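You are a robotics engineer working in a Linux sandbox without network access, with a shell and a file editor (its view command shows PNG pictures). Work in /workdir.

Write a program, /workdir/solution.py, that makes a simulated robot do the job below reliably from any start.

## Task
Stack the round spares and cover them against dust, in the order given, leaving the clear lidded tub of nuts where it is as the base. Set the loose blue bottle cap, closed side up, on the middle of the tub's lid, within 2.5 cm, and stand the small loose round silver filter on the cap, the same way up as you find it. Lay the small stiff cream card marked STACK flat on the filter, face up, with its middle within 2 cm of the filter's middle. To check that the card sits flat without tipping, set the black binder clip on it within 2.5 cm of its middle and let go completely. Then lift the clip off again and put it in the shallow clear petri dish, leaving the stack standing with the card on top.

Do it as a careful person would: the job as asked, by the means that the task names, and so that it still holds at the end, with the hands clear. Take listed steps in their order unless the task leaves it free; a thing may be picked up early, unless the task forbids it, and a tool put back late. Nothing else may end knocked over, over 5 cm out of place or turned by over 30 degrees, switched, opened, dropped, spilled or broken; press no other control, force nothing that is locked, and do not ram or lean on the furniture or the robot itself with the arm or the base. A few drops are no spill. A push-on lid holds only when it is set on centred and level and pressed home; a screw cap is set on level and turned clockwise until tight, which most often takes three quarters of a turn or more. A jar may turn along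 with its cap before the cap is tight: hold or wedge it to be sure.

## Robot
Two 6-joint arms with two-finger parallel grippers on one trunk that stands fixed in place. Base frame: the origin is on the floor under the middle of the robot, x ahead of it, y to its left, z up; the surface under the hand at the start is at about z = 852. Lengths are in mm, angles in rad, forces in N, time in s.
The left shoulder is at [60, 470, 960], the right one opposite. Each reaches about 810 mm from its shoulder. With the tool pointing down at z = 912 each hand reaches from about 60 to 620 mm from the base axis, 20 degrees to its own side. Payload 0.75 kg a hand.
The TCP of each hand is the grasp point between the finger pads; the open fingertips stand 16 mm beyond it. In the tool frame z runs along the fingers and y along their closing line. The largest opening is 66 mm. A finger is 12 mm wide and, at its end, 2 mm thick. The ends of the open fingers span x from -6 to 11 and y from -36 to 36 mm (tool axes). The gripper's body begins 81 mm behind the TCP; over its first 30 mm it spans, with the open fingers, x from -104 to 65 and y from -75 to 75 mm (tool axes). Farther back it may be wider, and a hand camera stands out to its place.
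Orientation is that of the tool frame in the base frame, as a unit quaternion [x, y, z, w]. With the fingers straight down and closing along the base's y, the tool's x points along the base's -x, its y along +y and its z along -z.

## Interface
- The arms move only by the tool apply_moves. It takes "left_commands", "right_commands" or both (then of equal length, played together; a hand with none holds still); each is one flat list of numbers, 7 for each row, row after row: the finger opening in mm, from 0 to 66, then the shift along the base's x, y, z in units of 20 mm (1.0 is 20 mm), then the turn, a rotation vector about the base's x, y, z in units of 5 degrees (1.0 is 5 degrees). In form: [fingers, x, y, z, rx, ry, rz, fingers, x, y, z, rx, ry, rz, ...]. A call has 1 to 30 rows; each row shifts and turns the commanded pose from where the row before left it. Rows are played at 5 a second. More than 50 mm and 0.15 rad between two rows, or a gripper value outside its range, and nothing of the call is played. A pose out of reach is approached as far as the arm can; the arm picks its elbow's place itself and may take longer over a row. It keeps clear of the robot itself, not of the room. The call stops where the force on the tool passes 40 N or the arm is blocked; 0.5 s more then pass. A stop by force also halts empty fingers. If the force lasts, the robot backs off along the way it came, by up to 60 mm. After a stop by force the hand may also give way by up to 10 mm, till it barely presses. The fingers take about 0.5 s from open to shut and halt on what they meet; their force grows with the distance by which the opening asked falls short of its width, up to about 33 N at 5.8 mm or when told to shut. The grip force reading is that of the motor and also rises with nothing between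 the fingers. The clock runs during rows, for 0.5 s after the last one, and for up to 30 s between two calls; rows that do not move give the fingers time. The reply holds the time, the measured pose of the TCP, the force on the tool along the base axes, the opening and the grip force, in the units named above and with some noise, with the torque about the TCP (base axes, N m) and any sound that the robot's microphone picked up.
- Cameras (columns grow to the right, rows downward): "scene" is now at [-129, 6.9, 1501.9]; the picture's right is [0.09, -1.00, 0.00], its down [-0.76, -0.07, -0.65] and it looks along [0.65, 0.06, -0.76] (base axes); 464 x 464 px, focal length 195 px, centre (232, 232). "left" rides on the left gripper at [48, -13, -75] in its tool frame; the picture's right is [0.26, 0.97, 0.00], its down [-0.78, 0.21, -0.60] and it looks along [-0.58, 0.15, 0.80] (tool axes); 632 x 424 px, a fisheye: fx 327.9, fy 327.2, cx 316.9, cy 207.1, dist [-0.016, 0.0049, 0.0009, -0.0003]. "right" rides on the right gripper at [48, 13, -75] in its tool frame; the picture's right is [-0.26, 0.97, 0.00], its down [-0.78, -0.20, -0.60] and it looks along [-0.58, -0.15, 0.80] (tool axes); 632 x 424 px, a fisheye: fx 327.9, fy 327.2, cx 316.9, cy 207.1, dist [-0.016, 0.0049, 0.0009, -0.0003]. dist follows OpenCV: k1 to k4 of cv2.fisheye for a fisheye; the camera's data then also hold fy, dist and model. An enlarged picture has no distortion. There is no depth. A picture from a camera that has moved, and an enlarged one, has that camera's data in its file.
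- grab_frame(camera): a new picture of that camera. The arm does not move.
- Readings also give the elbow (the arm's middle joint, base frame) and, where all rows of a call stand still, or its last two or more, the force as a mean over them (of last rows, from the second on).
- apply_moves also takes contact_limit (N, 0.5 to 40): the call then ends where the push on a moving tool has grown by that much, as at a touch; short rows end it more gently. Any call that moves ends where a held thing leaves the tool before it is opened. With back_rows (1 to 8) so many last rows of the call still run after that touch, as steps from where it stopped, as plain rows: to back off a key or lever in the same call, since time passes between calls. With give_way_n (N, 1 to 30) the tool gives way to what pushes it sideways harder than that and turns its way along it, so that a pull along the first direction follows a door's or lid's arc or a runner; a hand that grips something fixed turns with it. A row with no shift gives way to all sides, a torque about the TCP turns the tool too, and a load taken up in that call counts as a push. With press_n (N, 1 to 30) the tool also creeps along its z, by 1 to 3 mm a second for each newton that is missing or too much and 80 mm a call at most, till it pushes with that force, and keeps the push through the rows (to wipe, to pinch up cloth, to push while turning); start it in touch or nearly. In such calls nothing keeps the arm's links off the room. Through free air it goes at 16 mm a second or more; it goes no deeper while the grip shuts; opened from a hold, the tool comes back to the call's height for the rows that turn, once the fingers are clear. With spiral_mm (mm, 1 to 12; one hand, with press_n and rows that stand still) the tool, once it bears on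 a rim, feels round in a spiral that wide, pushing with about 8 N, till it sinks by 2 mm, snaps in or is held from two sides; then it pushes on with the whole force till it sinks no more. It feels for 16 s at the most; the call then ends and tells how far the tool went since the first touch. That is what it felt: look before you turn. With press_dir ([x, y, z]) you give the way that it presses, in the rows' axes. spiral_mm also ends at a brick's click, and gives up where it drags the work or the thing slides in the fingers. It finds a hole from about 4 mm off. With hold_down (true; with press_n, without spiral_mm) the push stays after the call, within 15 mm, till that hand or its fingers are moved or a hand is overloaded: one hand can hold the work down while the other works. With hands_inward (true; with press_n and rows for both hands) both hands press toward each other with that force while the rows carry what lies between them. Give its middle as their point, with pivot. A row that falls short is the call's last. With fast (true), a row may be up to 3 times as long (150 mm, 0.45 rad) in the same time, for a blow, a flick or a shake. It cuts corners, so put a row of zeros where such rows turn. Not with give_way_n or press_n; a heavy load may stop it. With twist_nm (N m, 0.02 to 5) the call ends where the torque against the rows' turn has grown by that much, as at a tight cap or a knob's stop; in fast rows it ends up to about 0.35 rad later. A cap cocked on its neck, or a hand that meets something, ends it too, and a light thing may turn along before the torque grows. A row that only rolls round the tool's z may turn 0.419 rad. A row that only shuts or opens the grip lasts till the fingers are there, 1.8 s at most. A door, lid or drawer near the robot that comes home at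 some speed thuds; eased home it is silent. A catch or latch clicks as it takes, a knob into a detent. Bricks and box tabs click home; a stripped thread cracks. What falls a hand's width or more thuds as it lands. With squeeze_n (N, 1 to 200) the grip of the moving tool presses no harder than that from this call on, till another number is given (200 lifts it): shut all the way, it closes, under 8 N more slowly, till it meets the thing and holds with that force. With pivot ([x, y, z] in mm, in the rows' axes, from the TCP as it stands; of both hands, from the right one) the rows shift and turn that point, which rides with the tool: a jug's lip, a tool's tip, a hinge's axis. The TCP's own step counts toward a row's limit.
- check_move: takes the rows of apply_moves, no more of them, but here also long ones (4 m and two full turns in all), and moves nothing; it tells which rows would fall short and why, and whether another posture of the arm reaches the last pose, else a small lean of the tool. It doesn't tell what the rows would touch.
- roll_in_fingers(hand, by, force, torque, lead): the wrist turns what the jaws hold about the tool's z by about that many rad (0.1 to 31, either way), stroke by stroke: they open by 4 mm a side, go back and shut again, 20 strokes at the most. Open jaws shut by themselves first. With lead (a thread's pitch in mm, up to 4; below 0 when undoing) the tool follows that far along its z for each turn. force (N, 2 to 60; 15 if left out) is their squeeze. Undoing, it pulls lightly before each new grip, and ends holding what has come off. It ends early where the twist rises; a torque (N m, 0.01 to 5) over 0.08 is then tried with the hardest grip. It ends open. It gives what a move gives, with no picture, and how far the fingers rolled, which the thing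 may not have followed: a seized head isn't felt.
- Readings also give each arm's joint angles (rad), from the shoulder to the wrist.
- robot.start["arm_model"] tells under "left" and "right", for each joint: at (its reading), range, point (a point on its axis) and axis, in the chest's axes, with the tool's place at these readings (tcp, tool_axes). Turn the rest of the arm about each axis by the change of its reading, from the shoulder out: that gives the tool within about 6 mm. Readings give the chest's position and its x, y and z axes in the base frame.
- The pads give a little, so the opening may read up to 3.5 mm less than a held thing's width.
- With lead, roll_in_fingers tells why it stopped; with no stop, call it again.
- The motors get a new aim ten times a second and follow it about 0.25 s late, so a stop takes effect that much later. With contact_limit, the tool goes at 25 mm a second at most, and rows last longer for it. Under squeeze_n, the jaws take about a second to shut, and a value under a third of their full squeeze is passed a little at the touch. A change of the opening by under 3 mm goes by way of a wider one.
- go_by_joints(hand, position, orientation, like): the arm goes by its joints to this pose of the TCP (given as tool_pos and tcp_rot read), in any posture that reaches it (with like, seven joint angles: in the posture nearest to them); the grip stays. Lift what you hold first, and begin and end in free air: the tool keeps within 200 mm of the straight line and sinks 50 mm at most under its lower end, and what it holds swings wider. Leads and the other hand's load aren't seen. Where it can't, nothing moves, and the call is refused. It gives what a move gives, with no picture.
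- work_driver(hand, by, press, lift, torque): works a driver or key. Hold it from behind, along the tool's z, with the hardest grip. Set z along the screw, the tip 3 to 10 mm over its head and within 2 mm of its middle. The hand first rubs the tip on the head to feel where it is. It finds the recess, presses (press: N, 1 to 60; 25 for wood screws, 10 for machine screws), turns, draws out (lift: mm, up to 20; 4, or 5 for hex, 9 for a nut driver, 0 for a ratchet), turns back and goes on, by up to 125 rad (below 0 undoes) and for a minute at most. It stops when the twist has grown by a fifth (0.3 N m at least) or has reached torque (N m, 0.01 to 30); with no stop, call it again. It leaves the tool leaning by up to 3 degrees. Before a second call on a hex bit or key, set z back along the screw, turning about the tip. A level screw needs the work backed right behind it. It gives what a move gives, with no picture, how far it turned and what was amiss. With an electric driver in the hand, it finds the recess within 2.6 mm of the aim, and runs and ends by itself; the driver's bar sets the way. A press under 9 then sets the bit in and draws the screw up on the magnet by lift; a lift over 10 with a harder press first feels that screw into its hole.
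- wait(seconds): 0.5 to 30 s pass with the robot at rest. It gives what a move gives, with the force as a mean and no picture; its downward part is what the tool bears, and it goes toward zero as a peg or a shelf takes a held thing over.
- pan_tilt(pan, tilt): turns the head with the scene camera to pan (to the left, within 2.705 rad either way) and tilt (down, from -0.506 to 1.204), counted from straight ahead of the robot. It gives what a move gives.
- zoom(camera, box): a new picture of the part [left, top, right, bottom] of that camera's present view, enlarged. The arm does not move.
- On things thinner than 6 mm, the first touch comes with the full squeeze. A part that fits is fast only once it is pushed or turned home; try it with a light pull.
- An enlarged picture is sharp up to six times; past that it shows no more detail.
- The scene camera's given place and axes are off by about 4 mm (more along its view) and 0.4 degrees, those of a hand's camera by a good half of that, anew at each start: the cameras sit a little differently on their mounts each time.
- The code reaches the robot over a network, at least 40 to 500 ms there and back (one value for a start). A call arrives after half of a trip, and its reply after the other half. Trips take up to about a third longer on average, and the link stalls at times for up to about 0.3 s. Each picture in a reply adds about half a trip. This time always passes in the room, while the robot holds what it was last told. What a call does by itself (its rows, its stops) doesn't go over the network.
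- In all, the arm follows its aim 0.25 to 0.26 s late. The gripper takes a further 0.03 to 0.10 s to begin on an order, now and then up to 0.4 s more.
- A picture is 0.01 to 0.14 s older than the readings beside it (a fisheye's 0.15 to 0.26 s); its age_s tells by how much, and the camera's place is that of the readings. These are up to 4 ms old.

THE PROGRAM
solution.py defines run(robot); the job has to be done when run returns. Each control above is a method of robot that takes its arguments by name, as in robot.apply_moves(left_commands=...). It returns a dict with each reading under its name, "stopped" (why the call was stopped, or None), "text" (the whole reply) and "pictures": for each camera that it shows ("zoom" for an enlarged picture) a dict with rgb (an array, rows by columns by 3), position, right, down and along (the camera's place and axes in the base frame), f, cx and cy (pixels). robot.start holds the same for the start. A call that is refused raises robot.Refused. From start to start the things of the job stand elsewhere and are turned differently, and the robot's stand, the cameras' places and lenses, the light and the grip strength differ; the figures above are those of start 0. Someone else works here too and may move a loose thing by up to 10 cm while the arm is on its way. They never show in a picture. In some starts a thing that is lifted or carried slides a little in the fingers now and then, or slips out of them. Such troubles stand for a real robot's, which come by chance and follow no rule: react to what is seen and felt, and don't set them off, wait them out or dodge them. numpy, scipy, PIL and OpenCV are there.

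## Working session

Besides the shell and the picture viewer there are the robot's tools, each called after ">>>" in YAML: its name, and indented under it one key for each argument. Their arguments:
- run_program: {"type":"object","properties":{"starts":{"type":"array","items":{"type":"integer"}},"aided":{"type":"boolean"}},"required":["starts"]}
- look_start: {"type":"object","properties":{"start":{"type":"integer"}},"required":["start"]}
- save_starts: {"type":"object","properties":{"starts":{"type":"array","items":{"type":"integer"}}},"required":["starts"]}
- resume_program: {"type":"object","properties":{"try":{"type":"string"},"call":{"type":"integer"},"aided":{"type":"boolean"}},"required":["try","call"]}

Start 0 reads:
t: 0.0
left_tool_pos: [307.4, 176.6, 1128.5]
left_tcp_rot: [0.0, 1.0, 0.004, -0.001]
left_force: [-0.1, 0.2, 0.0]
left_ft_torque: [0.01, 0.01, -0.01]
left_grip_width: 66.0
left_grasp_force: 0.0
left_joint angles: [0.871, 0.12, 0.0, 1.189, -0.002, 1.84, 0.871]
left_elbow: [121.0, 396.9, 1251.0]
right_tool_pos: [277.0, -85.7, 1097.8]
right_tcp_rot: [0.0, 1.0, -0.005, -0.003]
right_force: [0.0, -0.6, -0.7]
right_ft_torque: [0.05, 0.02, 0.02]
right_grip_width: 66.0
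right_grasp_force: 0.1
right_joint angles: [1.058, 0.328, 0.0, 0.998, 0.0, 1.829, 1.056]
right_elbow: [134.9, -337.0, 1225.1]
chest position: [-0.2, 0.0, 960.1]
chest axes: [[1.0, -0.0002, 0.0], [0.0002, 1.0, 0.0], [0.0, 0.0, 1.0]]
head pan, tilt: [0.087, 0.862]
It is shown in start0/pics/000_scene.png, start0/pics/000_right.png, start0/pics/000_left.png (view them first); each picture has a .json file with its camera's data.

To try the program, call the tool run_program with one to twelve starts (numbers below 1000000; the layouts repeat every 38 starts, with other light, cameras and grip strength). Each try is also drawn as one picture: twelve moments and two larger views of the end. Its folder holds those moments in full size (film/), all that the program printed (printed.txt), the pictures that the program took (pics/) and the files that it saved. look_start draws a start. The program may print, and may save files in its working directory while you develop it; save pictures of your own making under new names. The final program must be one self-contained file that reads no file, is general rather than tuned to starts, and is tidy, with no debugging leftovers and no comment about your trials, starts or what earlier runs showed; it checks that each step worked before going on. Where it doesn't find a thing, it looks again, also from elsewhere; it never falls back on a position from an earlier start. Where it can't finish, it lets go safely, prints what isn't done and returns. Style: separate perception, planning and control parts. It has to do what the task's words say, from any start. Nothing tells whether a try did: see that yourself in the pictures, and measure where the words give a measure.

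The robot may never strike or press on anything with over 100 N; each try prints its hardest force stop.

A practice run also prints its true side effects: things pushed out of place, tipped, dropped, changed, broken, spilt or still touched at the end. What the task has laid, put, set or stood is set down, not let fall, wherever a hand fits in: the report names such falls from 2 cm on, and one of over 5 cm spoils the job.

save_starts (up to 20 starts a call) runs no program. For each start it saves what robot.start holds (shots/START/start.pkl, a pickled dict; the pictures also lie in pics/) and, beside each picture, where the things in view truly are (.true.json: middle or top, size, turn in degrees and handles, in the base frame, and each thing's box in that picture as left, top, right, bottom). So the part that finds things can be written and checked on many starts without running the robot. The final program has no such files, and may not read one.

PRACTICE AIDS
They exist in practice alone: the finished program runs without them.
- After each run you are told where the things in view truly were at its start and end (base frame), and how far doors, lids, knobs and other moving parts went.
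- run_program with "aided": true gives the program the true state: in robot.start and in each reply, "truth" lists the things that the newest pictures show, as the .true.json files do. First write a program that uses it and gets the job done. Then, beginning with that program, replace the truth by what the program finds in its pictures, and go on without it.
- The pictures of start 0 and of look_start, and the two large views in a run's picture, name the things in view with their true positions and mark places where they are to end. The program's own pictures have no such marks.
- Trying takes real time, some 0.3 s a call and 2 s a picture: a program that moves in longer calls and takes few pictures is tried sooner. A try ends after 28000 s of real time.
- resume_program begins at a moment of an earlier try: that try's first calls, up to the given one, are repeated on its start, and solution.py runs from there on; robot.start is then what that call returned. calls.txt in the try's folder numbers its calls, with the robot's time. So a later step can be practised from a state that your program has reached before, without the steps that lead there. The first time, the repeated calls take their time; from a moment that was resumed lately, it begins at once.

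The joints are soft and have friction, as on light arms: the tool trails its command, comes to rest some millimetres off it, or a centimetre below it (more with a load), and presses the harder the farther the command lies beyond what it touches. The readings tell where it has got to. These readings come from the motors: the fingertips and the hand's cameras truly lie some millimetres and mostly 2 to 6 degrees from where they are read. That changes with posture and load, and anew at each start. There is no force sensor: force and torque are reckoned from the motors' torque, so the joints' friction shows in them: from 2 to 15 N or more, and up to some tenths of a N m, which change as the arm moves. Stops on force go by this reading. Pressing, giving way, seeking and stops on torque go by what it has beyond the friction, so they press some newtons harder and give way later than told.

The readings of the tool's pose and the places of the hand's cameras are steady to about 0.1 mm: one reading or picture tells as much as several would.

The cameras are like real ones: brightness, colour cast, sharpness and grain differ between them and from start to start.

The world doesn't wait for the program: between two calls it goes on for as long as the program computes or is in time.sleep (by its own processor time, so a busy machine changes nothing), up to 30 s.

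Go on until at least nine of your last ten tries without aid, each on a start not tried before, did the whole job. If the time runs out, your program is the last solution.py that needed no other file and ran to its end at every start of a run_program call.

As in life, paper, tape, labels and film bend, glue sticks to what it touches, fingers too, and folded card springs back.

```bash
cd /workdir; ls -laR . | head -50; cat start0/pics/*.json; nproc; free -g; python3 -c "import cv2, scipy, numpy; print(cv2.__version__, scipy.__version__, numpy.__version__)"; pip list 2>/dev/null
```

```text
.:
total 16
drwxr-xr-x  4 agent agent 4096 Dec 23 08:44 .
drwxr-xr-x 22 root  root  4096 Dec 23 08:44 ..
drwxr-xr-x  2 agent agent 4096 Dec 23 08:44 pics
drwxr-xr-x  3 agent agent 4096 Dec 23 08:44 start0

./pics:
total 8
drwxr-xr-x 2 agent agent 4096 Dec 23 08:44 .
drwxr-xr-x 4 agent agent 4096 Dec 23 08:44 ..

./start0:
total 12
drwxr-xr-x 3 agent agent 4096 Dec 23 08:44 .
drwxr-xr-x 4 agent agent 4096 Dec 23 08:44 ..
drwxr-xr-x 2 agent agent 4096 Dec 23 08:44 pics

./start0/pics:
total 1012
drwxr-xr-x 2 agent agent   4096 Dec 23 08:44 .
drwxr-xr-x 3 agent agent   4096 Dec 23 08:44 ..
-rw-r--r-- 1 agent agent    271 Jan  1  1970 000_left.json
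-rw-r--r-- 1 agent agent 339668 Jan  1  1970 000_left.png
-rw-r--r-- 1 agent agent    273 Jan  1  1970 000_right.json
-rw-r--r-- 1 agent agent 383593 Jan  1  1970 000_right.png
-rw-r--r-- 1 agent agent    194 Jan  1  1970 000_scene.json
-rw-r--r-- 1 agent agent 288149 Jan  1  1970 000_scene.png
{"position": [259.4, 163.7, 1203.8], "right": [-0.2568, 0.9665, 0.0074], "down": [0.7768, 0.2019, 0.5965], "along": [0.575, 0.1589, -0.8026], "f": 327.9, "cx": 316.9, "cy": 207.1, "fy": 327.2, "dist": [-0.016, 0.0049, 0.0009, -0.0003], "model": "fisheye", "age_s": 0.182}{"position": [229.4, -72.1, 1171.6], "right": [0.2552, 0.9668, -0.0121], "down": [0.7793, -0.1983, 0.5944], "along": [0.5724, -0.1611, -0.804], "f": 327.9, "cx": 316.9, "cy": 207.1, "fy": 327.2, "dist": [-0.016, 0.0049, 0.0009, -0.0003], "model": "fisheye", "age_s": 0.226}{"position": [-129.0, 6.9, 1501.9], "right": [0.0877, -0.9961, 0.0], "down": [-0.7569, -0.0666, -0.6501], "along": [0.6476, 0.057, -0.7598], "f": 194.8, "cx": 232.0, "cy": 232.0, "age_s": 0.044}2
               total        used        free      shared  buff/cache   available
Mem:               3           0           3           0           0           3
Swap:              0           0           0
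4.12.0 1.16.1 2.3.5
```

View /workdir/start0/pics/000_scene.png

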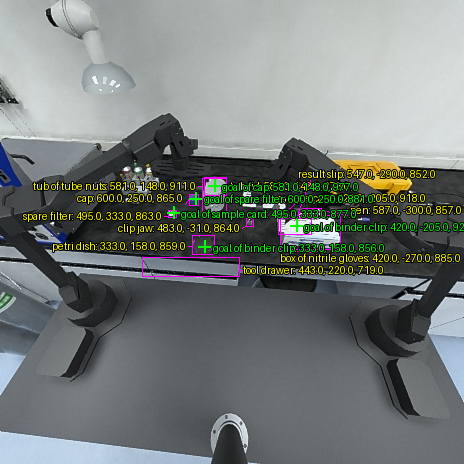

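View /workdir/start0/pics/000_right.png

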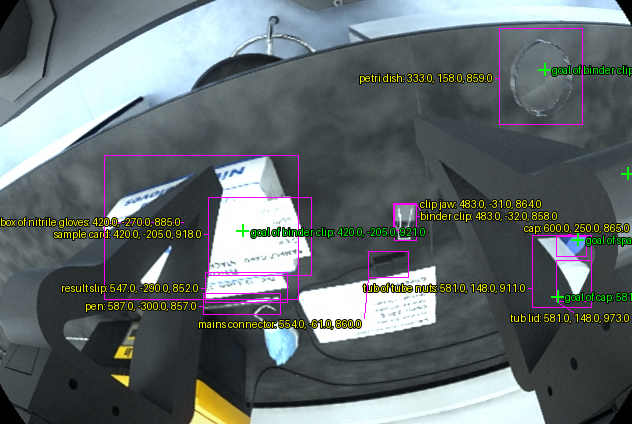

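View /workdir/start0/pics/000_left.png

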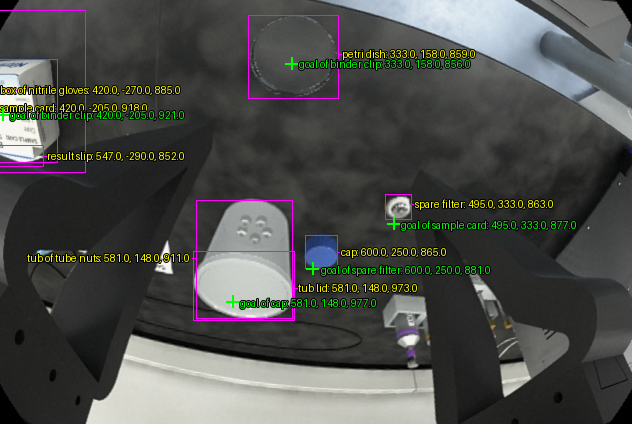

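>>> save_starts:
  starts: [0,1,2,3,4,5,6,7,8,9,10,11,12,13,14,15,16,17,18,19]

```text
shots/0: start.pkl, pics/000_scene.true.json, pics/000_right.true.json, pics/000_left.true.json
shots/1: start.pkl, pics/000_scene.true.json, pics/000_right.true.json, pics/000_left.true.json
shots/2: start.pkl, pics/000_scene.true.json, pics/000_right.true.json, pics/000_left.true.json
shots/3: start.pkl, pics/000_scene.true.json, pics/000_right.true.json, pics/000_left.true.json
shots/4: start.pkl, pics/000_scene.true.json, pics/000_right.true.json, pics/000_left.true.json
shots/5: start.pkl, pics/000_scene.true.json, pics/000_right.true.json, pics/000_left.true.json
shots/6: start.pkl, pics/000_scene.true.json, pics/000_right.true.json, pics/000_left.true.json
shots/7: start.pkl, pics/000_scene.true.json, pics/000_right.true.json, pics/000_left.true.json
shots/8: start.pkl, pics/000_scene.true.json, pics/000_right.true.json, pics/000_left.true.json
shots/9: start.pkl, pics/000_scene.true.json, pics/000_right.true.json, pics/000_left.true.json
shots/10: start.pkl, pics/000_scene.true.json, pics/000_right.true.json, pics/000_left.true.json
shots/11: start.pkl, pics/000_scene.true.json, pics/000_right.true.json, pics/000_left.true.json
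shots/12: start.pkl, pics/000_scene.true.json, pics/000_right.true.json, pics/000_left.true.json
shots/13: start.pkl, pics/000_scene.true.json, pics/000_right.true.json, pics/000_left.true.json
shots/14: start.pkl, pics/000_scene.true.json, pics/000_right.true.json, pics/000_left.true.json
start 15: the simulator could not run this start; take another
shots/16: start.pkl, pics/000_scene.true.json, pics/000_right.true.json, pics/000_left.true.json
shots/17: start.pkl, pics/000_scene.true.json, pics/000_right.true.json, pics/000_left.true.json
shots/18: start.pkl, pics/000_scene.true.json, pics/000_right.true.json, pics/000_left.true.json
shots/19: start.pkl, pics/000_scene.true.json, pics/000_right.true.json, pics/000_left.true.json
```

```bash
cd /workdir; ls -la shots/0 shots/0/pics; cat shots/0/pics/000_scene.true.json; echo; python3 -c "
import pickle
d=pickle.load(open('shots/0/start.pkl','rb'))
for k,v in d.items():
    if k=='pictures':
        for c,p in v.items(): print(c,{a:(b if a!='rgb' else b.shape) for a,b in p.items()})
    else: print(k,':',v)
"
```

```text
shots/0:
total 2220
drwxr-xr-x  3 agent agent    4096 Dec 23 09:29 .
drwxr-xr-x 21 agent agent    4096 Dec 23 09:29 ..
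drwxr-xr-x  2 agent agent    4096 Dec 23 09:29 pics
-rw-r--r--  1 agent agent 2258619 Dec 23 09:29 start.pkl

shots/0/pics:
total 1008
drwxr-xr-x 2 agent agent   4096 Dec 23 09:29 .
drwxr-xr-x 3 agent agent   4096 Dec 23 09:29 ..
-rw-r--r-- 1 agent agent    271 Jan  1  1970 000_left.json
-rw-r--r-- 1 agent agent 330137 Jan  1  1970 000_left.png
-rw-r--r-- 1 agent agent   2462 Jan  1  1970 000_left.true.json
-rw-r--r-- 1 agent agent    273 Jan  1  1970 000_right.json
-rw-r--r-- 1 agent agent 382817 Jan  1  1970 000_right.png
-rw-r--r-- 1 agent agent   2556 Jan  1  1970 000_right.true.json
-rw-r--r-- 1 agent agent    194 Jan  1  1970 000_scene.json
-rw-r--r-- 1 agent agent 281889 Jan  1  1970 000_scene.png
-rw-r--r-- 1 agent agent   2557 Jan  1  1970 000_scene.true.json
{"time_s": 0.0, "things": [{"name": "cap", "centre": [600.0, 250.0, 865.0], "size": [47.0, 47.0, 26.0], "yaw": -90.0, "tilt": 0, "foot_top_z": [852.0, 878.0], "box": [189, 194, 198, 205]}, {"name": "tub lid", "centre": [581.0, 148.0, 973.0], "size": [121.0, 121.0, 4.0], "yaw": 81.0, "tilt": 0, "foot_top_z": [971.0, 974.0], "box": [204, 177, 226, 195]}, {"name": "spare filter", "centre": [495.0, 333.0, 863.0], "size": [37.0, 37.0, 22.0], "yaw": -175.0, "tilt": 0, "foot_top_z": [852.0, 874.0], "box": [168, 210, 176, 217]}, {"name": "sample card", "centre": [420.0, -205.0, 918.0], "size": [127.0, 76.0, 0.0], "yaw": -90.0, "tilt": 0, "foot_top_z": [918.0, 918.0], "box": [278, 218, 311, 234]}, {"name": "binder clip", "centre": [483.0, -32.0, 858.0], "size": [26.0, 41.0, 13.0], "yaw": 76.0, "tilt": 0, "foot_top_z": [852.0, 864.0]}, {"name": "weighing dish", "top": [333.0, 158.0, 856.0], "size": [61.0, 61.0], "yaw": -134.0}, {"name": "petri dish", "centre": [333.0, 158.0, 859.0], "size": [88.0, 88.0, 14.0], "yaw":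 -134.0, "tilt": 0, "foot_top_z": [852.0, 866.0], "box": [192, 235, 214, 254]}, {"name": "box of nitrile gloves", "centre": [420.0, -270.0, 885.0], "size": [215.0, 122.0, 66.0], "yaw": -90.0, "tilt": 0, "foot_top_z": [852.0, 918.0], "box": [280, 215, 340, 249]}, {"name": "clip jaw", "centre": [483.0, -31.0, 864.0], "handles": [[500.0, -36.0, 874.0]], "moves": "turns", "axis": [0.24, 0.97, 0.0], "pivot": [482.0, -31.0, 864.0], "now": -0.0, "shut_open": [0.0, 35.0], "box": [246, 218, 253, 226]}, {"name": "tub of tube nuts", "centre": [581.0, 148.0, 911.0], "size": [116.0, 113.0, 118.0], "yaw": 81.0, "tilt": 0, "foot_top_z": [852.0, 970.0], "box": [202, 178, 226, 212]}, {"name": "mains connector", "centre": [554.0, -61.0, 860.0], "size": [25.0, 17.0, 52.0], "yaw": 0.0, "tilt": 90, "foot_top_z": [852.0, 869.0]}, {"name": "result slip", "centre": [547.0, -290.0, 852.0], "corners": [[572.0, -370.0, 853.0], [572.0, -210.0, 852.0], [522.0, -210.0, 852.0], [522.0, -370.0, 852.0]], "top_z": 853.0, "own_corners": [[522.0, -210.0, 852.0], [522.0, -370.0, 852.0], [572.0, -370.0, 853.0], [572.0, -210.0, 852.0]], "lies_open": 1.0, "box": [298, 212, 322, 217]}, {"name": "tool drawer", "centre": [443.0, 220.0, 719.0], "handles": [[302.0, 220.0, 804.0]], "moves": "slides", "axis": [-1.0, 0.0, 0.0], "now": 0.0, "shut_open": [0.0, 360.0], "box": [142, 257, 239, 276]}, {"name": "pen", "centre": [587.0, -300.0, 857.0], "size": [142.0, 12.0, 10.0], "yaw": -90.0, "tilt": 0, "foot_top_z": [852.0, 862.0], "box": [302, 208, 321, 211]}]}
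stopped : None
text : t: 0.0
left_tool_pos: [307.4, 176.6, 1128.5]
left_tcp_rot: [0.0, 1.0, 0.004, -0.001]
left_force: [-0.1, 0.2, 0.0]
left_ft_torque: [0.01, 0.01, -0.01]
left_grip_width: 66.0
left_grasp_force: 0.0
left_joint angles: [0.871, 0.12, 0.0, 1.189, -0.002, 1.84, 0.871]
left_elbow: [121.0, 396.9, 1251.0]
right_tool_pos: [277.0, -85.7, 1097.8]
right_tcp_rot: [0.0, 1.0, -0.005, -0.003]
right_force: [0.0, -0.6, -0.7]
right_ft_torque: [0.05, 0.02, 0.02]
right_grip_width: 66.0
right_grasp_force: 0.1
right_joint angles: [1.058, 0.328, 0.0, 0.998, 0.0, 1.829, 1.056]
right_elbow: [134.9, -337.0, 1225.1]
chest position: [-0.2, 0.0, 960.1]
chest axes: [[1.0, -0.0002, 0.0], [0.0002, 1.0, 0.0], [0.0, 0.0, 1.0]]
head pan, tilt: [0.087, 0.862]
t : 0.0
left_tool_pos : [307.4, 176.6, 1128.5]
left_tcp_rot : [0.0, 1.0, 0.004, -0.001]
left_force : [-0.1, 0.2, 0.0]
left_ft_torque : [0.01, 0.01, -0.01]
left_grip_width : 66.0
left_grasp_force : 0.0
left_joint angles : [0.871, 0.12, 0.0, 1.189, -0.002, 1.84, 0.871]
left_elbow : [121.0, 396.9, 1251.0]
right_tool_pos : [277.0, -85.7, 1097.8]
right_tcp_rot : [0.0, 1.0, -0.005, -0.003]
right_force : [0.0, -0.6, -0.7]
right_ft_torque : [0.05, 0.02, 0.02]
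right_grip_width : 66.0
right_grasp_force : 0.1
right_joint angles : [1.058, 0.328, 0.0, 0.998, 0.0, 1.829, 1.056]
right_elbow : [134.9, -337.0, 1225.1]
chest position : [-0.2, 0.0, 960.1]
chest axes : [[1.0, -0.0002, 0.0], [0.0002, 1.0, 0.0], [0.0, 0.0, 1.0]]
head pan, tilt : [0.087, 0.862]
scene {'position': array([-129. ,    6.9, 1501.9]), 'right': array([ 0.0877, -0.9961,  0.    ]), 'down': array([-0.7569, -0.0666, -0.6501]), 'along': array([ 0.6476,  0.057 , -0.7598]), 'f': 194.8, 'cx': 232.0, 'cy': 232.0, 'age_s': 0.044, 'rgb': (464, 464, 3)}
right {'position': array([ 229.4,  -72.1, 1171.6]), 'right': array([ 0.2552,  0.9668, -0.0121]), 'down': array([ 0.7793, -0.1983,  0.5944]), 'along': array([ 0.5724, -0.1611, -0.804 ]), 'f': 327.9, 'cx': 316.9, 'cy': 207.1, 'fy': 327.2, 'dist': array([-0.016 ,  0.0049,  0.0009, -0.0003]), 'model': 'fisheye', 'age_s': 0.226, 'rgb': (424, 632, 3)}
left {'position': array([ 259.4,  163.7, 1203.8]), 'right': array([-0.2568,  0.9665,  0.0074]), 'down': array([0.7768, 0.2019, 0.5965]), 'along': array([ 0.575 ,  0.1589, -0.8026]), 'f': 327.9, 'cx': 316.9, 'cy': 207.1, 'fy': 327.2, 'dist': array([-0.016 ,  0.0049,  0.0009, -0.0003]), 'model': 'fisheye', 'age_s': 0.182, 'rgb': (424, 632, 3)}
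arm_model : {'left': {'at': [0.87144, 0.1206, 0.0, 1.18857, -0.00227, 1.83975, 0.87057], 'range': [[-3.05433, 3.05433], [-1.81514, 1.22173], [0.0, 0.0], [0.03491, 3.10669], [-3.05433, 3.05433], [-1.8326, 2.19911], [-3.05433, 3.05433]], 'point': [[60.0, 470.0, -48.0], [60.0, 470.0, 0.0], [60.0, 470.0, 0.0], [121.3, 397.2, 290.7], [245.6, 249.3, 342.4], [307.8, 175.4, 368.3], [307.5, 176.1, 263.5]], 'axis': [[0.0, 0.0, -1.0], [0.7653, 0.6437, 0.0], [0.0, 0.0, 0.0], [0.7653, 0.6437, 0.0], [-0.6218, 0.7392, -0.2587], [0.7649, 0.6442, 0.0022], [0.003, -0.007, 1.0]], 'slides': [False, False, False, False, False, False, False], 'tcp': [307.3, 176.8, 168.5], 'tool_axes': [[-1.0, -0.0005, 0.0022], [-0.0005, 1.0, 0.007], [-0.0022, 0.007, -1.0]]}, 'right': {'at': [1.05715, 0.32795, 0.0, 0.99798, 0.0, 1.82823, 1.05558], 'range': [[-3.05433, 3.05433], [-1.81514, 1.22173], [0.0, 0.0], [0.03491, 3.10669], [-3.05433, 3.05433], [-1.8326, 2.19911], [-3.05433, 3.05433]], 'point': [[60.0, -470.0, -48.1], [60.0, -470.0, 0.0], [60.0, -470.0, 0.0], [135.2, -336.7, 264.8], [230.5, -167.7, 313.3], [278.2, -83.2, 337.5], [277.6, -84.4, 232.8]], 'axis': [[0.0, 0.0, 1.0], [-0.8709, 0.4914, 0.0], [0.0, 0.0, 0.0], [-0.8709, 0.4914, 0.0], [0.4767, 0.845, 0.2424], [-0.8709, 0.4914, 0.0], [-0.0062, -0.011, -0.9999]], 'slides': [False, False, False, False, False, False, False], 'tcp': [277.1, -85.4, 137.8], 'tool_axes': [[-1.0, -0.0007, 0.0054], [-0.0008, 0.9999, -0.011], [-0.0054, -0.011, -0.9999]]}}
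```

>>> save_starts:
  starts: [20,21,22,23,24,25,26,27,28,29,30,31,32,33,34,35,36,37,38,53]

```text
shots/20: start.pkl, pics/000_scene.true.json, pics/000_right.true.json, pics/000_left.true.json
shots/21: start.pkl, pics/000_scene.true.json, pics/000_right.true.json, pics/000_left.true.json
start 22: the simulator could not run this start; take another
shots/23: start.pkl, pics/000_scene.true.json, pics/000_right.true.json, pics/000_left.true.json
start 24: the simulator could not run this start; take another
shots/25: start.pkl, pics/000_scene.true.json, pics/000_right.true.json, pics/000_left.true.json
shots/26: start.pkl, pics/000_scene.true.json, pics/000_right.true.json, pics/000_left.true.json
shots/27: start.pkl, pics/000_scene.true.json, pics/000_right.true.json, pics/000_left.true.json
shots/28: start.pkl, pics/000_scene.true.json, pics/000_right.true.json, pics/000_left.true.json
shots/29: start.pkl, pics/000_scene.true.json, pics/000_right.true.json, pics/000_left.true.json
shots/30: start.pkl, pics/000_scene.true.json, pics/000_right.true.json, pics/000_left.true.json
shots/31: start.pkl, pics/000_scene.true.json, pics/000_right.true.json, pics/000_left.true.json
start 32: the simulator could not run this start; take another
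shots/33: start.pkl, pics/000_scene.true.json, pics/000_right.true.json, pics/000_left.true.json
shots/34: start.pkl, pics/000_scene.true.json, pics/000_right.true.json, pics/000_left.true.json
shots/35: start.pkl, pics/000_scene.true.json, pics/000_right.true.json, pics/000_left.true.json
start 36: the simulator could not run this start; take another
shots/37: start.pkl, pics/000_scene.true.json, pics/000_right.true.json, pics/000_left.true.json
shots/38: start.pkl, pics/000_scene.true.json, pics/000_right.true.json, pics/000_left.true.json
shots/53: start.pkl, pics/000_scene.true.json, pics/000_right.true.json, pics/000_left.true.json
```

```bash
cd /workdir; cat > tabulate.py <<'E'
import json,glob,os,pickle
starts=sorted(int(s) for s in os.listdir('shots'))
for s in starts:
    T={}
    for f in glob.glob(f'shots/{s}/pics/*.true.json'):
        for t in json.load(open(f))['things']: T[t['name']]=t
    d=pickle.load(open(f'shots/{s}/start.pkl','rb'))
    print('==',s,d['left_tool_pos'],d['right_tool_pos'],d['chest position'],d['head pan, tilt'],d['pictures']['scene']['position'],d['pictures']['scene']['f'])
    for n,t in sorted(T.items()):
        if n in('tool drawer',): continue
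        print('    ',n,t.get('centre',t.get('top')),t.get('size'),t.get('yaw'),t.get('tilt'),t.get('foot_top_z'))
E
python3 tabulate.py | head -150
```

```text
== 0 [307.4, 176.6, 1128.5] [277.0, -85.7, 1097.8] [-0.2, 0.0, 960.1] [0.087, 0.862] [-129.     6.9 1501.9] 194.8
     binder clip [483.0, -32.0, 858.0] [26.0, 41.0, 13.0] 76.0 0 [852.0, 864.0]
     box of nitrile gloves [420.0, -270.0, 885.0] [215.0, 122.0, 66.0] -90.0 0 [852.0, 918.0]
     cap [600.0, 250.0, 865.0] [47.0, 47.0, 26.0] -90.0 0 [852.0, 878.0]
     clip jaw [483.0, -31.0, 864.0] None None None None
     mains connector [554.0, -61.0, 860.0] [25.0, 17.0, 52.0] 0.0 90 [852.0, 869.0]
     pen [587.0, -300.0, 857.0] [142.0, 12.0, 10.0] -90.0 0 [852.0, 862.0]
     petri dish [333.0, 158.0, 859.0] [88.0, 88.0, 14.0] -134.0 0 [852.0, 866.0]
     result slip [547.0, -290.0, 852.0] None None None None
     sample card [420.0, -205.0, 918.0] [127.0, 76.0, 0.0] -90.0 0 [918.0, 918.0]
     spare filter [495.0, 333.0, 863.0] [37.0, 37.0, 22.0] -175.0 0 [852.0, 874.0]
     tub lid [581.0, 148.0, 973.0] [121.0, 121.0, 4.0] 81.0 0 [971.0, 974.0]
     tub of tube nuts [581.0, 148.0, 911.0] [116.0, 113.0, 118.0] 81.0 0 [852.0, 970.0]
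     weighing dish [333.0, 158.0, 856.0] [61.0, 61.0] -134.0 None None
== 1 [195.7, 697.2, 1196.3] [273.2, -95.8, 1098.0] [0.1, 0.0, 960.0] [-0.002, 0.6] [-117.6   -0.  1524.1] 182.1
     analyser lid [330.0, 882.0, 1181.0] None None None None
     binder clip [498.0, -122.0, 858.0] [26.0, 41.0, 13.0] -145.0 0 [852.0, 864.0]
     cap [600.0, 200.0, 865.0] [47.0, 47.0, 26.0] -90.0 0 [852.0, 878.0]
     clip jaw [498.0, -123.0, 864.0] None None None None
     ignite key [295.0, 867.0, 1128.0] None None None None
     power button [275.0, 763.0, 914.0] None None None None
     print button [275.0, 792.0, 1042.0] None None None None
     printer flap [273.0, 745.0, 985.0] None None None None
     pump button [274.0, 697.0, 1042.0] None None None None
     read key [293.0, 755.0, 1128.0] None None None None
     right lid latch [298.0, 635.0, 978.0] None None None None
     sample card [420.0, -255.0, 918.0] [127.0, 76.0, 0.0] -90.0 0 [918.0, 918.0]
     span key [294.0, 792.0, 1128.0] None None None None
     spare filter [392.0, 239.0, 863.0] [37.0, 37.0, 22.0] -124.0 0 [852.0, 874.0]
     tub lid [635.0, 54.0, 973.0] [121.0, 121.0, 4.0] 50.0 0 [971.0, 974.0]
     weighing dish [402.0, 94.0, 856.0] [61.0, 61.0] 49.0 None None
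== 2 [315.7, 160.6, 1098.2] [280.6, -73.8, 1097.3] [0.1, 0.1, 959.9] [0.155, 0.916] [-132.6   11.6 1497.8] 194.9
     binder clip [481.0, -87.0, 858.0] [26.0, 41.0, 13.0] 51.0 0 [852.0, 864.0]
     box of nitrile gloves [420.0, -270.0, 885.0] [215.0, 122.0, 66.0] -90.0 0 [852.0, 918.0]
     calibration record [662.0, -97.0, 852.0] None None None None
     cap [600.0, 250.0, 865.0] [47.0, 47.0, 26.0] -90.0 0 [852.0, 878.0]
     clip jaw [480.0, -86.0, 864.0] None None None None
     left toolbox latch [582.0, -389.0, 991.0] None None None None
     mains connector [554.0, -61.0, 860.0] [25.0, 17.0, 52.0] 0.0 90 [852.0, 869.0]
     pen [587.0, -300.0, 857.0] [142.0, 12.0, 10.0] -90.0 0 [852.0, 862.0]
     petri dish [454.0, 217.0, 859.0] [88.0, 88.0, 14.0] 18.0 0 [852.0, 866.0]
     result slip [547.0, -290.0, 852.0] None None None None
     sample card [420.0, -205.0, 918.0] [127.0, 76.0, 0.0] -90.0 0 [918.0, 918.0]
     spare filter [424.0, 308.0, 863.0] [37.0, 37.0, 22.0] 78.0 0 [852.0, 874.0]
     tub lid [435.0, 42.0, 973.0] [121.0, 121.0, 4.0] 167.0 0 [971.0, 974.0]
     tub of tube nuts [435.0, 42.0, 911.0] [116.0, 113.0, 118.0] 167.0 0 [852.0, 970.0]
     weighing dish [454.0, 217.0, 856.0] [61.0, 61.0] 18.0 None None
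== 3 [195.9, 697.0, 1198.1] [275.0, -91.3, 1097.3] [-0.1, -0.0, 960.0] [0.023, 0.819] [-126.4    1.8 1505.5] 189.5
     analyser lid [330.0, 882.0, 1181.0] None None None None
     binder clip [424.0, -162.0, 858.0] [26.0, 41.0, 13.0] 40.0 0 [852.0, 864.0]
     cap [600.0, 200.0, 865.0] [47.0, 47.0, 26.0] -90.0 0 [852.0, 878.0]
     clip jaw [423.0, -161.0, 864.0] None None None None
     heater switch [297.0, 932.0, 1134.0] None None None None
     ignite key [295.0, 867.0, 1128.0] None None None None
     print button [275.0, 793.0, 1042.0] None None None None
     printer flap [272.0, 746.0, 985.0] None None None None
     pump button [273.0, 698.0, 1042.0] None None None None
     read key [293.0, 755.0, 1128.0] None None None None
     right lid latch [297.0, 635.0, 978.0] None None None None
     sample card [420.0, -255.0, 918.0] [127.0, 76.0, 0.0] -90.0 0 [918.0, 918.0]
     span key [293.0, 793.0, 1128.0] None None None None
     spare filter [415.0, 253.0, 863.0] [37.0, 37.0, 22.0] -10.0 0 [852.0, 874.0]
     tub lid [559.0, 75.0, 973.0] [121.0, 121.0, 4.0] -123.0 0 [971.0, 974.0]
     weighing dish [404.0, 91.0, 856.0] [61.0, 61.0] 143.0 None None
== 4 [212.6, 689.5, 1091.2] [287.2, -41.5, 1097.1] [-0.1, 0.0, 960.0] [0.209, 0.609] [-119.8   18.4 1523.3] 183.9
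     analyser lid [380.0, 982.0, 1181.0] None None None None
     binder clip [544.0, -8.0, 858.0] [26.0, 41.0, 13.0] -136.0 0 [852.0, 864.0]
     box of nitrile gloves [470.0, -220.0, 885.0] [215.0, 122.0, 66.0] -90.0 0 [852.0, 918.0]
     cap [650.0, 300.0, 865.0] [47.0, 47.0, 26.0] -90.0 0 [852.0, 878.0]
     clip jaw [545.0, -9.0, 864.0] None None None None
     dust cap [320.0, 996.0, 916.0] [40.0, 28.0, 15.0] -91.0 90 [903.0, 930.0]
     mains connector [604.0, -11.0, 860.0] [25.0, 17.0, 52.0] 0.0 90 [852.0, 869.0]
     petri dish [400.0, 214.0, 859.0] [88.0, 88.0, 14.0] 54.0 0 [852.0, 866.0]
     print button [325.0, 892.0, 1042.0] None None None None
     printer flap [322.0, 845.0, 985.0] None None None None
     pump button [323.0, 797.0, 1042.0] None None None None
     right lid latch [348.0, 735.0, 978.0] None None None None
     sample card [470.0, -155.0, 918.0] [127.0, 76.0, 0.0] -90.0 0 [918.0, 918.0]
     spare filter [470.0, 424.0, 863.0] [37.0, 37.0, 22.0] 51.0 0 [852.0, 874.0]
     tub lid [647.0, 178.0, 973.0] [121.0, 121.0, 4.0] 60.0 0 [971.0, 974.0]
     weighing dish [400.0, 214.0, 856.0] [61.0, 61.0] 54.0 None None
== 5 [169.9, 712.0, 1198.2] [266.5, -114.5, 1098.4] [-0.1, -0.0, 959.9] [0.003, 0.972] [-1.3490e+02  4.0000e-01  1.4938e+03] 185.9
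     analyser lid [280.0, 932.0, 1181.0] None None None None
     binder clip [381.0, -114.0, 858.0] [26.0, 41.0, 13.0] -11.0 0 [852.0, 864.0]
     box of nitrile gloves [370.0, -270.0, 885.0] [215.0, 122.0, 66.0] -90.0 0 [852.0, 918.0]
     cap [550.0, 250.0, 865.0] [47.0, 47.0, 26.0] -90.0 0 [852.0, 878.0]
     clip jaw [381.0, -113.0, 864.0] None None None None
     petri dish [354.0, 71.0, 859.0] [88.0, 88.0, 14.0] -173.0 0 [852.0, 866.0]
     power button [225.0, 813.0, 914.0] None None None None
     printer flap [223.0, 795.0, 985.0] None None None None
     pump button [224.0, 747.0, 1042.0] None None None None
     read key [243.0, 805.0, 1128.0] None None None None
     right lid latch [248.0, 685.0, 978.0] None None None None
     sample card [370.0, -205.0, 918.0] [127.0, 76.0, 0.0] -90.0 0 [918.0, 918.0]
     span key [244.0, 842.0, 1128.0] None None None None
     spare filter [478.0, 366.0, 863.0] [37.0, 37.0, 22.0] 3.0 0 [852.0, 874.0]
     tub lid [540.0, 127.0, 973.0] [121.0, 121.0, 4.0] 172.0 0 [971.0, 974.0]
     weighing dish [354.0, 71.0, 856.0] [61.0, 61.0] -173.0 None None
== 6 [263.4, 641.1, 1196.1] [263.4, -120.6, 1098.2] [-0.0, -0.2, 960.0] [-0.216, 0.782] [-126.5  -17.6 1508.5] 206.9
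     analyser lid [380.0, 882.0, 1181.0] None None None None
     binder clip [545.0, -152.0, 858.0] [26.0, 41.0, 13.0] 172.0 0 [852.0, 864.0]
     box of nitrile gloves [470.0, -320.0, 885.0] [215.0, 122.0, 66.0] -90.0 0 [852.0, 918.0]
     cap [650.0, 200.0, 865.0] [47.0, 47.0, 26.0] -90.0 0 [852.0, 878.0]
     clip jaw [545.0, -152.0, 864.0] None None None None
     dust cap [321.0, 896.0, 916.0] [40.0, 28.0, 15.0] -91.0 90 [903.0, 930.0]
     petri dish [495.0, 4.0, 859.0] [88.0, 88.0, 14.0] -49.0 0 [852.0, 866.0]
     power button [325.0, 763.0, 914.0] None None None None
     print button [325.0, 792.0, 1042.0] None None None None
     printer flap [323.0, 745.0, 985.0] None None None None
     pump button [324.0, 697.0, 1042.0] None None None None
     right lid latch [348.0, 635.0, 978.0] None None None None
     sample card [470.0, -255.0, 918.0] [127.0, 76.0, 0.0] -90.0 0 [918.0, 918.0]
     spare filter [392.0, 195.0, 863.0] [37.0, 37.0, 22.0] 98.0 0 [852.0, 874.0]
     tub lid [657.0, 83.0, 973.0] [121.0, 121.0, 4.0] 62.0 0 [971.0, 974.0]
     weighing dish [495.0, 4.0, 856.0] [61.0, 61.0] -49.0 None None
== 7 [290.5, 598.5, 1227.0] [265.8, -115.5, 1098.6] [-0.1, 0.0, 960.1] [-0.009, 0.761] [-1.2360e+02 -7.0000e-01  1.5103e+03] 216.3
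     analyser lid [380.0, 882.0, 1181.0] None None None None
     cap [650.0, 200.0, 865.0] [47.0, 47.0, 26.0] -90.0 0 [852.0, 878.0]
     heater switch [347.0, 932.0, 1134.0] None None None None
     ignite key [345.0, 867.0, 1128.0] None None None None
     petri dish [402.0, 49.0, 859.0] [88.0, 88.0, 14.0] -121.0 0 [852.0, 866.0]
     print button [325.0, 792.0, 1042.0] None None None None
     printer flap [323.0, 745.0, 985.0] None None None None
     pump button [324.0, 697.0, 1042.0] None None None None
     read key [343.0, 755.0, 1128.0] None None None None
     right lid latch [348.0, 635.0, 978.0] None None None None
     sample card [470.0, -255.0, 918.0] [127.0, 76.0, 0.0] -90.0 0 [918.0, 918.0]
     span key [344.0, 792.0, 1128.0] None None None None
     spare filter [504.0, 265.0, 863.0] [37.0, 37.0, 22.0] 32.0 0 [852.0, 874.0]
     tub lid [620.0, 85.0, 973.0] [121.0, 121.0, 4.0] -155.0 0 [971.0, 974.0]
     weighing dish [402.0, 49.0, 856.0] [61.0, 61.0] -121.0 None None
     zero key [344.0, 829.0, 1128.0] None None None None
== 8 [253.0, 652.0, 1219.4] [271.3, -101.9, 1098.1] [-0.0, -0.0, 960.0] [-0.094, 0.878] [-129.9   -7.2 1500.8] 201.7
     analyser lid [330.0, 882.0, 1181.0] None None None None
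     binder clip [477.0, -159.0, 858.0] [26.0, 41.0, 13.0] 172.0 0 [852.0, 864.0]
     cap [600.0, 200.0, 865.0] [47.0, 47.0, 26.0] -90.0 0 [852.0, 878.0]
     clip jaw [477.0, -159.0, 864.0] None None None None
     heater switch [297.0, 932.0, 1134.0] None None None None
     ignite key [295.0, 867.0, 1128.0] None None None None
     print button [275.0, 792.0, 1042.0] None None None None
     printer flap [273.0, 745.0, 985.0] None None None None
     pump button [274.0, 697.0, 1042.0] None None None None
     right lid latch [298.0, 635.0, 978.0] None None None None
     sample card [420.0, -255.0, 918.0] [127.0, 76.0, 0.0] -90.0 0 [918.0, 918.0]
     span key [294.0, 792.0, 1128.0] None None None None
     spare filter [490.0, 284.0, 863.0] [37.0, 37.0, 22.0] 118.0 0 [852.0, 874.0]
     tub lid [564.0, 61.0, 973.0] [121.0, 121.0, 4.0] -44.0 0 [971.0, 974.0]
     weighing dish [378.0, 144.0, 856.0] [61.0, 61.0] -126.0 None None
     zero key [294.0, 829.0, 1128.0] None None None None
== 9 [254.0, 654.5, 1093.1] [264.1, -118.2, 1098.6] [-0.1, 0.2, 960.0] [-0.073, 0.784] [-125.    -6.  1508.3] 208.0Traceback (most recent call last):
  File "/workdir/tabulate.py", line 11, in <module>
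    print('    ',n,t.get('centre',t.get('top')),t.get('size'),t.get('yaw'),t.get('tilt'),t.get('foot_top_z'))
    ~~~~~^^^^^^^^^^^^^^^^^^^^^^^^^^^^^^^^^^^^^^^^^^^^^^^^^^^^^^^^^^^^^^^^^^^^^^^^^^^^^^^^^^^^^^^^^^^^^^^^^^^^
BrokenPipeError: [Errno 32] Broken pipe
```

```bash
cd /workdir; cat > tabulate.py <<'E'
import json,glob,os,pickle
starts=sorted(int(s) for s in os.listdir('shots'))
for s in starts:
    T={}
    for f in glob.glob(f'shots/{s}/pics/*.true.json'):
        for t in json.load(open(f))['things']: T[t['name']]=t
    d=pickle.load(open(f'shots/{s}/start.pkl','rb'))
    def g(n,yaw=False):
        t=T.get(n)
        if not t: return '-'.ljust(9)
        c=t.get('centre',t.get('top'))
        return ('%4d,%4d'%(c[0],c[1]))+((',%4d'%t['yaw']) if yaw else '')
    print('%2d'%s,'L',[int(x) for x in d['left_tool_pos']],'R',[int(x) for x in d['right_tool_pos']],'cap',g('cap'),'tub',g('tub lid'),'flt',g('spare filter'),'card',g('sample card',1),'clip',g('binder clip',1),'dish',g('weighing dish'), d['left_tcp_rot'])
E
python3 tabulate.py
python3 - <<'E'
from PIL import Image
import os
starts=sorted(int(s) for s in os.listdir('/workdir/shots'))
os.makedirs('/workdir/view',exist_ok=True)
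for k in range(0,3):
    im=Image.new('RGB',(464*4,464*3))
    for i,s in enumerate(starts[k*12:k*12+12]):
        im.paste(Image.open(f'/workdir/shots/{s}/pics/000_scene.png'),((i%4)*464,(i//4)*464))
    im.save(f'/workdir/view/scenes{k}.png')
E
```

```text
 0 L [307, 176, 1128] R [277, -85, 1097] cap  600, 250 tub  581, 148 flt  495, 333 card  420,-205, -90 clip  483, -32,  76 dish  333, 158 [0.0, 1.0, 0.004, -0.001]
 1 L [195, 697, 1196] R [273, -95, 1098] cap  600, 200 tub  635,  54 flt  392, 239 card  420,-255, -90 clip  498,-122,-145 dish  402,  94 [0.0, 1.0, -0.002, 0.0]
 2 L [315, 160, 1098] R [280, -73, 1097] cap  600, 250 tub  435,  42 flt  424, 308 card  420,-205, -90 clip  481, -87,  51 dish  454, 217 [0.0, 1.0, 0.004, -0.004]
 3 L [195, 697, 1198] R [275, -91, 1097] cap  600, 200 tub  559,  75 flt  415, 253 card  420,-255, -90 clip  424,-162,  40 dish  404,  91 [0.0, 1.0, -0.002, -0.001]
 4 L [212, 689, 1091] R [287, -41, 1097] cap  650, 300 tub  647, 178 flt  470, 424 card  470,-155, -90 clip  544,  -8,-136 dish  400, 214 [0.0, 1.0, -0.011, -0.008]
 5 L [169, 712, 1198] R [266, -114, 1098] cap  550, 250 tub  540, 127 flt  478, 366 card  370,-205, -90 clip  381,-114, -11 dish  354,  71 [0.002, 1.0, 0.002, 0.0]
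 6 L [263, 641, 1196] R [263, -120, 1098] cap  650, 200 tub  657,  83 flt  392, 195 card  470,-255, -90 clip  545,-152, 172 dish  495,   4 [-0.001, 1.0, 0.0, -0.001]
 7 L [290, 598, 1227] R [265, -115, 1098] cap  650, 200 tub  620,  85 flt  504, 265 card  470,-255, -90 clip -         dish  402,  49 [0.135, 0.991, -0.015, 0.013]
 8 L [253, 652, 1219] R [271, -101, 1098] cap  600, 200 tub  564,  61 flt  490, 284 card  420,-255, -90 clip  477,-159, 172 dish  378, 144 [0.001, 1.0, 0.0, 0.002]
 9 L [254, 654, 1093] R [264, -118, 1098] cap  650, 250 tub  577,  87 flt  576, 215 card  470,-205, -90 clip  458,-117, 174 dish  408,  24 [0.0, 1.0, -0.01, -0.01]
10 L [182, 709, 1193] R [266, -113, 1098] cap  550, 250 tub  617,  95 flt  457, 140 card  370,-205, -90 clip  389,-108, -60 dish  274, 181 [-0.001, 1.0, -0.01, -0.006]
11 L [333, 253, 1098] R [286, -46, 1097] cap  650, 300 tub  664, 173 flt  557, 365 card  470,-155, -90 clip  553, -28,  41 dish  483, 157 [0.001, 1.0, 0.003, -0.004]
12 L [274, 95, 1098] R [298, -190, 1145] cap  550, 200 tub  547,  85 flt  312, 156 card  370,-255, -90 clip  460,-121, 163 dish  352,  -9 [0.001, 1.0, 0.005, -0.003]
13 L [315, 162, 1098] R [282, -69, 1097] cap  550, 250 tub  622,  99 flt  453, 388 card  370,-205, -90 clip  420, -95, 139 dish  412,  -5 [0.0, 1.0, 0.004, -0.003]
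14 L [167, 713, 1199] R [268, -110, 1098] cap  550, 250 tub  587, 134 flt  316, 267 card  370,-205, -90 clip  447, -56, 148 dish  339, 142 [0.0, 1.0, 0.001, 0.002]
16 L [183, 705, 1196] R [277, -84, 1097] cap  550, 250 tub  628,  76 flt  437, 292 card  370,-205, -90 clip  469,-149,-123 dish  376,  71 [-0.001, 1.0, 0.002, -0.001]
17 L [213, 686, 1193] R [315, -161, 1098] cap  600, 200 tub  542,  68 flt  342, 177 card  420,-255, -90 clip  423,-174,  42 dish  466, -63 [-0.001, 1.0, -0.002, -0.003]
18 L [192, 699, 1200] R [262, -123, 1125] cap  600, 200 tub  555,  73 flt  438, 281 card  420,-255, -90 clip  448, -89,  -6 dish  319,  39 [-0.001, 1.0, -0.001, -0.002]
19 L [303, 183, 1126] R [274, -94, 1097] cap  600, 250 tub  677, 127 flt  531, 305 card  420,-205, -90 clip  476, -68, -23 dish  447, 173 [0.001, 1.0, 0.004, -0.003]
20 L [178, 706, 1193] R [280, -71, 1097] cap  550, 250 tub  509, 110 flt  313, 334 card  370,-205, -90 clip  419,-109, 106 dish  319, -18 [0.001, 1.0, -0.004, -0.002]
21 L [262, 625, 1137] R [272, -99, 1098] cap  600, 250 tub  681, 103 flt  372, 292 card  420,-205, -90 clip  633,-256,-153 dish  347, 112 [0.088, 0.996, -0.008, 0.023]
23 L [307, 176, 1099] R [272, -98, 1098] cap  550, 250 tub  538,  97 flt  375, 244 card  370,-205, -90 clip  366,-120,  60 dish  332,  28 [0.001, 1.0, 0.004, -0.003]
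25 L [307, 177, 1123] R [264, -118, 1098] cap  600, 250 tub  478, 150 flt  512, 255 card  420,-205, -90 clip  553,-185, 173 dish  425,  16 [0.001, 1.0, 0.004, -0.003]
26 L [258, 628, 1123] R [280, -75, 1097] cap  600, 250 tub  667, 120 flt  445, 288 card  420,-205, -90 clip  490, -99,-108 dish  411, 152 [0.095, 0.995, 0.015, 0.035]
27 L [248, 657, 1128] R [269, -107, 1098] cap  600, 250 tub  661,  86 flt  487, 218 card  420,-205, -90 clip  507, -60, -82 dish  486,  39 [0.003, 1.0, 0.003, 0.001]
28 L [307, 175, 1122] R [263, -122, 1097] cap  550, 250 tub  600,  92 flt  475, 211 card  370,-205, -90 clip  439, -58,-113 dish  415, 111 [0.001, 1.0, 0.003, -0.003]
29 L [254, 651, 1230] R [314, -162, 1123] cap  600, 250 tub  575,  80 flt  520, 207 card  420,-205, -90 clip  481,-116, -65 dish  430,   3 [0.001, 1.0, 0.001, 0.002]
30 L [308, 175, 1122] R [277, -85, 1098] cap  600, 250 tub  551, 128 flt  486, 341 card  420,-205, -90 clip  428,-121, -36 dish  315, 214 [0.0, 1.0, 0.005, -0.003]
31 L [336, 249, 1098] R [287, -40, 1097] cap  600, 300 tub  581, 132 flt  520, 400 card  420,-155, -90 clip  535,-129,  99 dish  358, 168 [0.0, 1.0, 0.004, -0.003]
33 L [231, 676, 1131] R [281, -70, 1097] cap  650, 300 tub  661, 153 flt  388, 259 card  470,-155, -90 clip  499, -21, 129 dish  378,  83 [0.0, 1.0, -0.011, -0.009]
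34 L [341, 243, 1099] R [282, -67, 1097] cap  600, 300 tub  642, 197 flt  370, 334 card  420,-155, -90 clip  426, -52, 159 dish  484,  87 [0.0, 1.0, 0.003, -0.002]
35 L [282, 66, 1097] R [301, -185, 1121] cap  550, 200 tub  578,  91 flt  431, 178 card  370,-255, -90 clip  421,-141,  95 dish  323, -45 [0.0, 1.0, 0.006, -0.003]
37 L [185, 704, 1197] R [275, -92, 1127] cap  550, 200 tub  491,  71 flt  363, 318 card  370,-255, -90 clip  392,-142,-111 dish  346, 151 [-0.002, 1.0, 0.001, 0.001]
38 L [229, 674, 1199] R [284, -58, 1097] cap  600, 250 tub  581, 148 flt  495, 333 card  420,-205, -90 clip  483, -32,  76 dish  333, 158 [0.001, 1.0, 0.001, 0.002]
53 L [260, 621, 1142] R [271, -102, 1119] cap  600, 250 tub  688,  87 flt  495, 336 card  420,-205, -90 clip  515,-134, 162 dish  361,  56 [0.068, 0.997, -0.018, 0.01]
```

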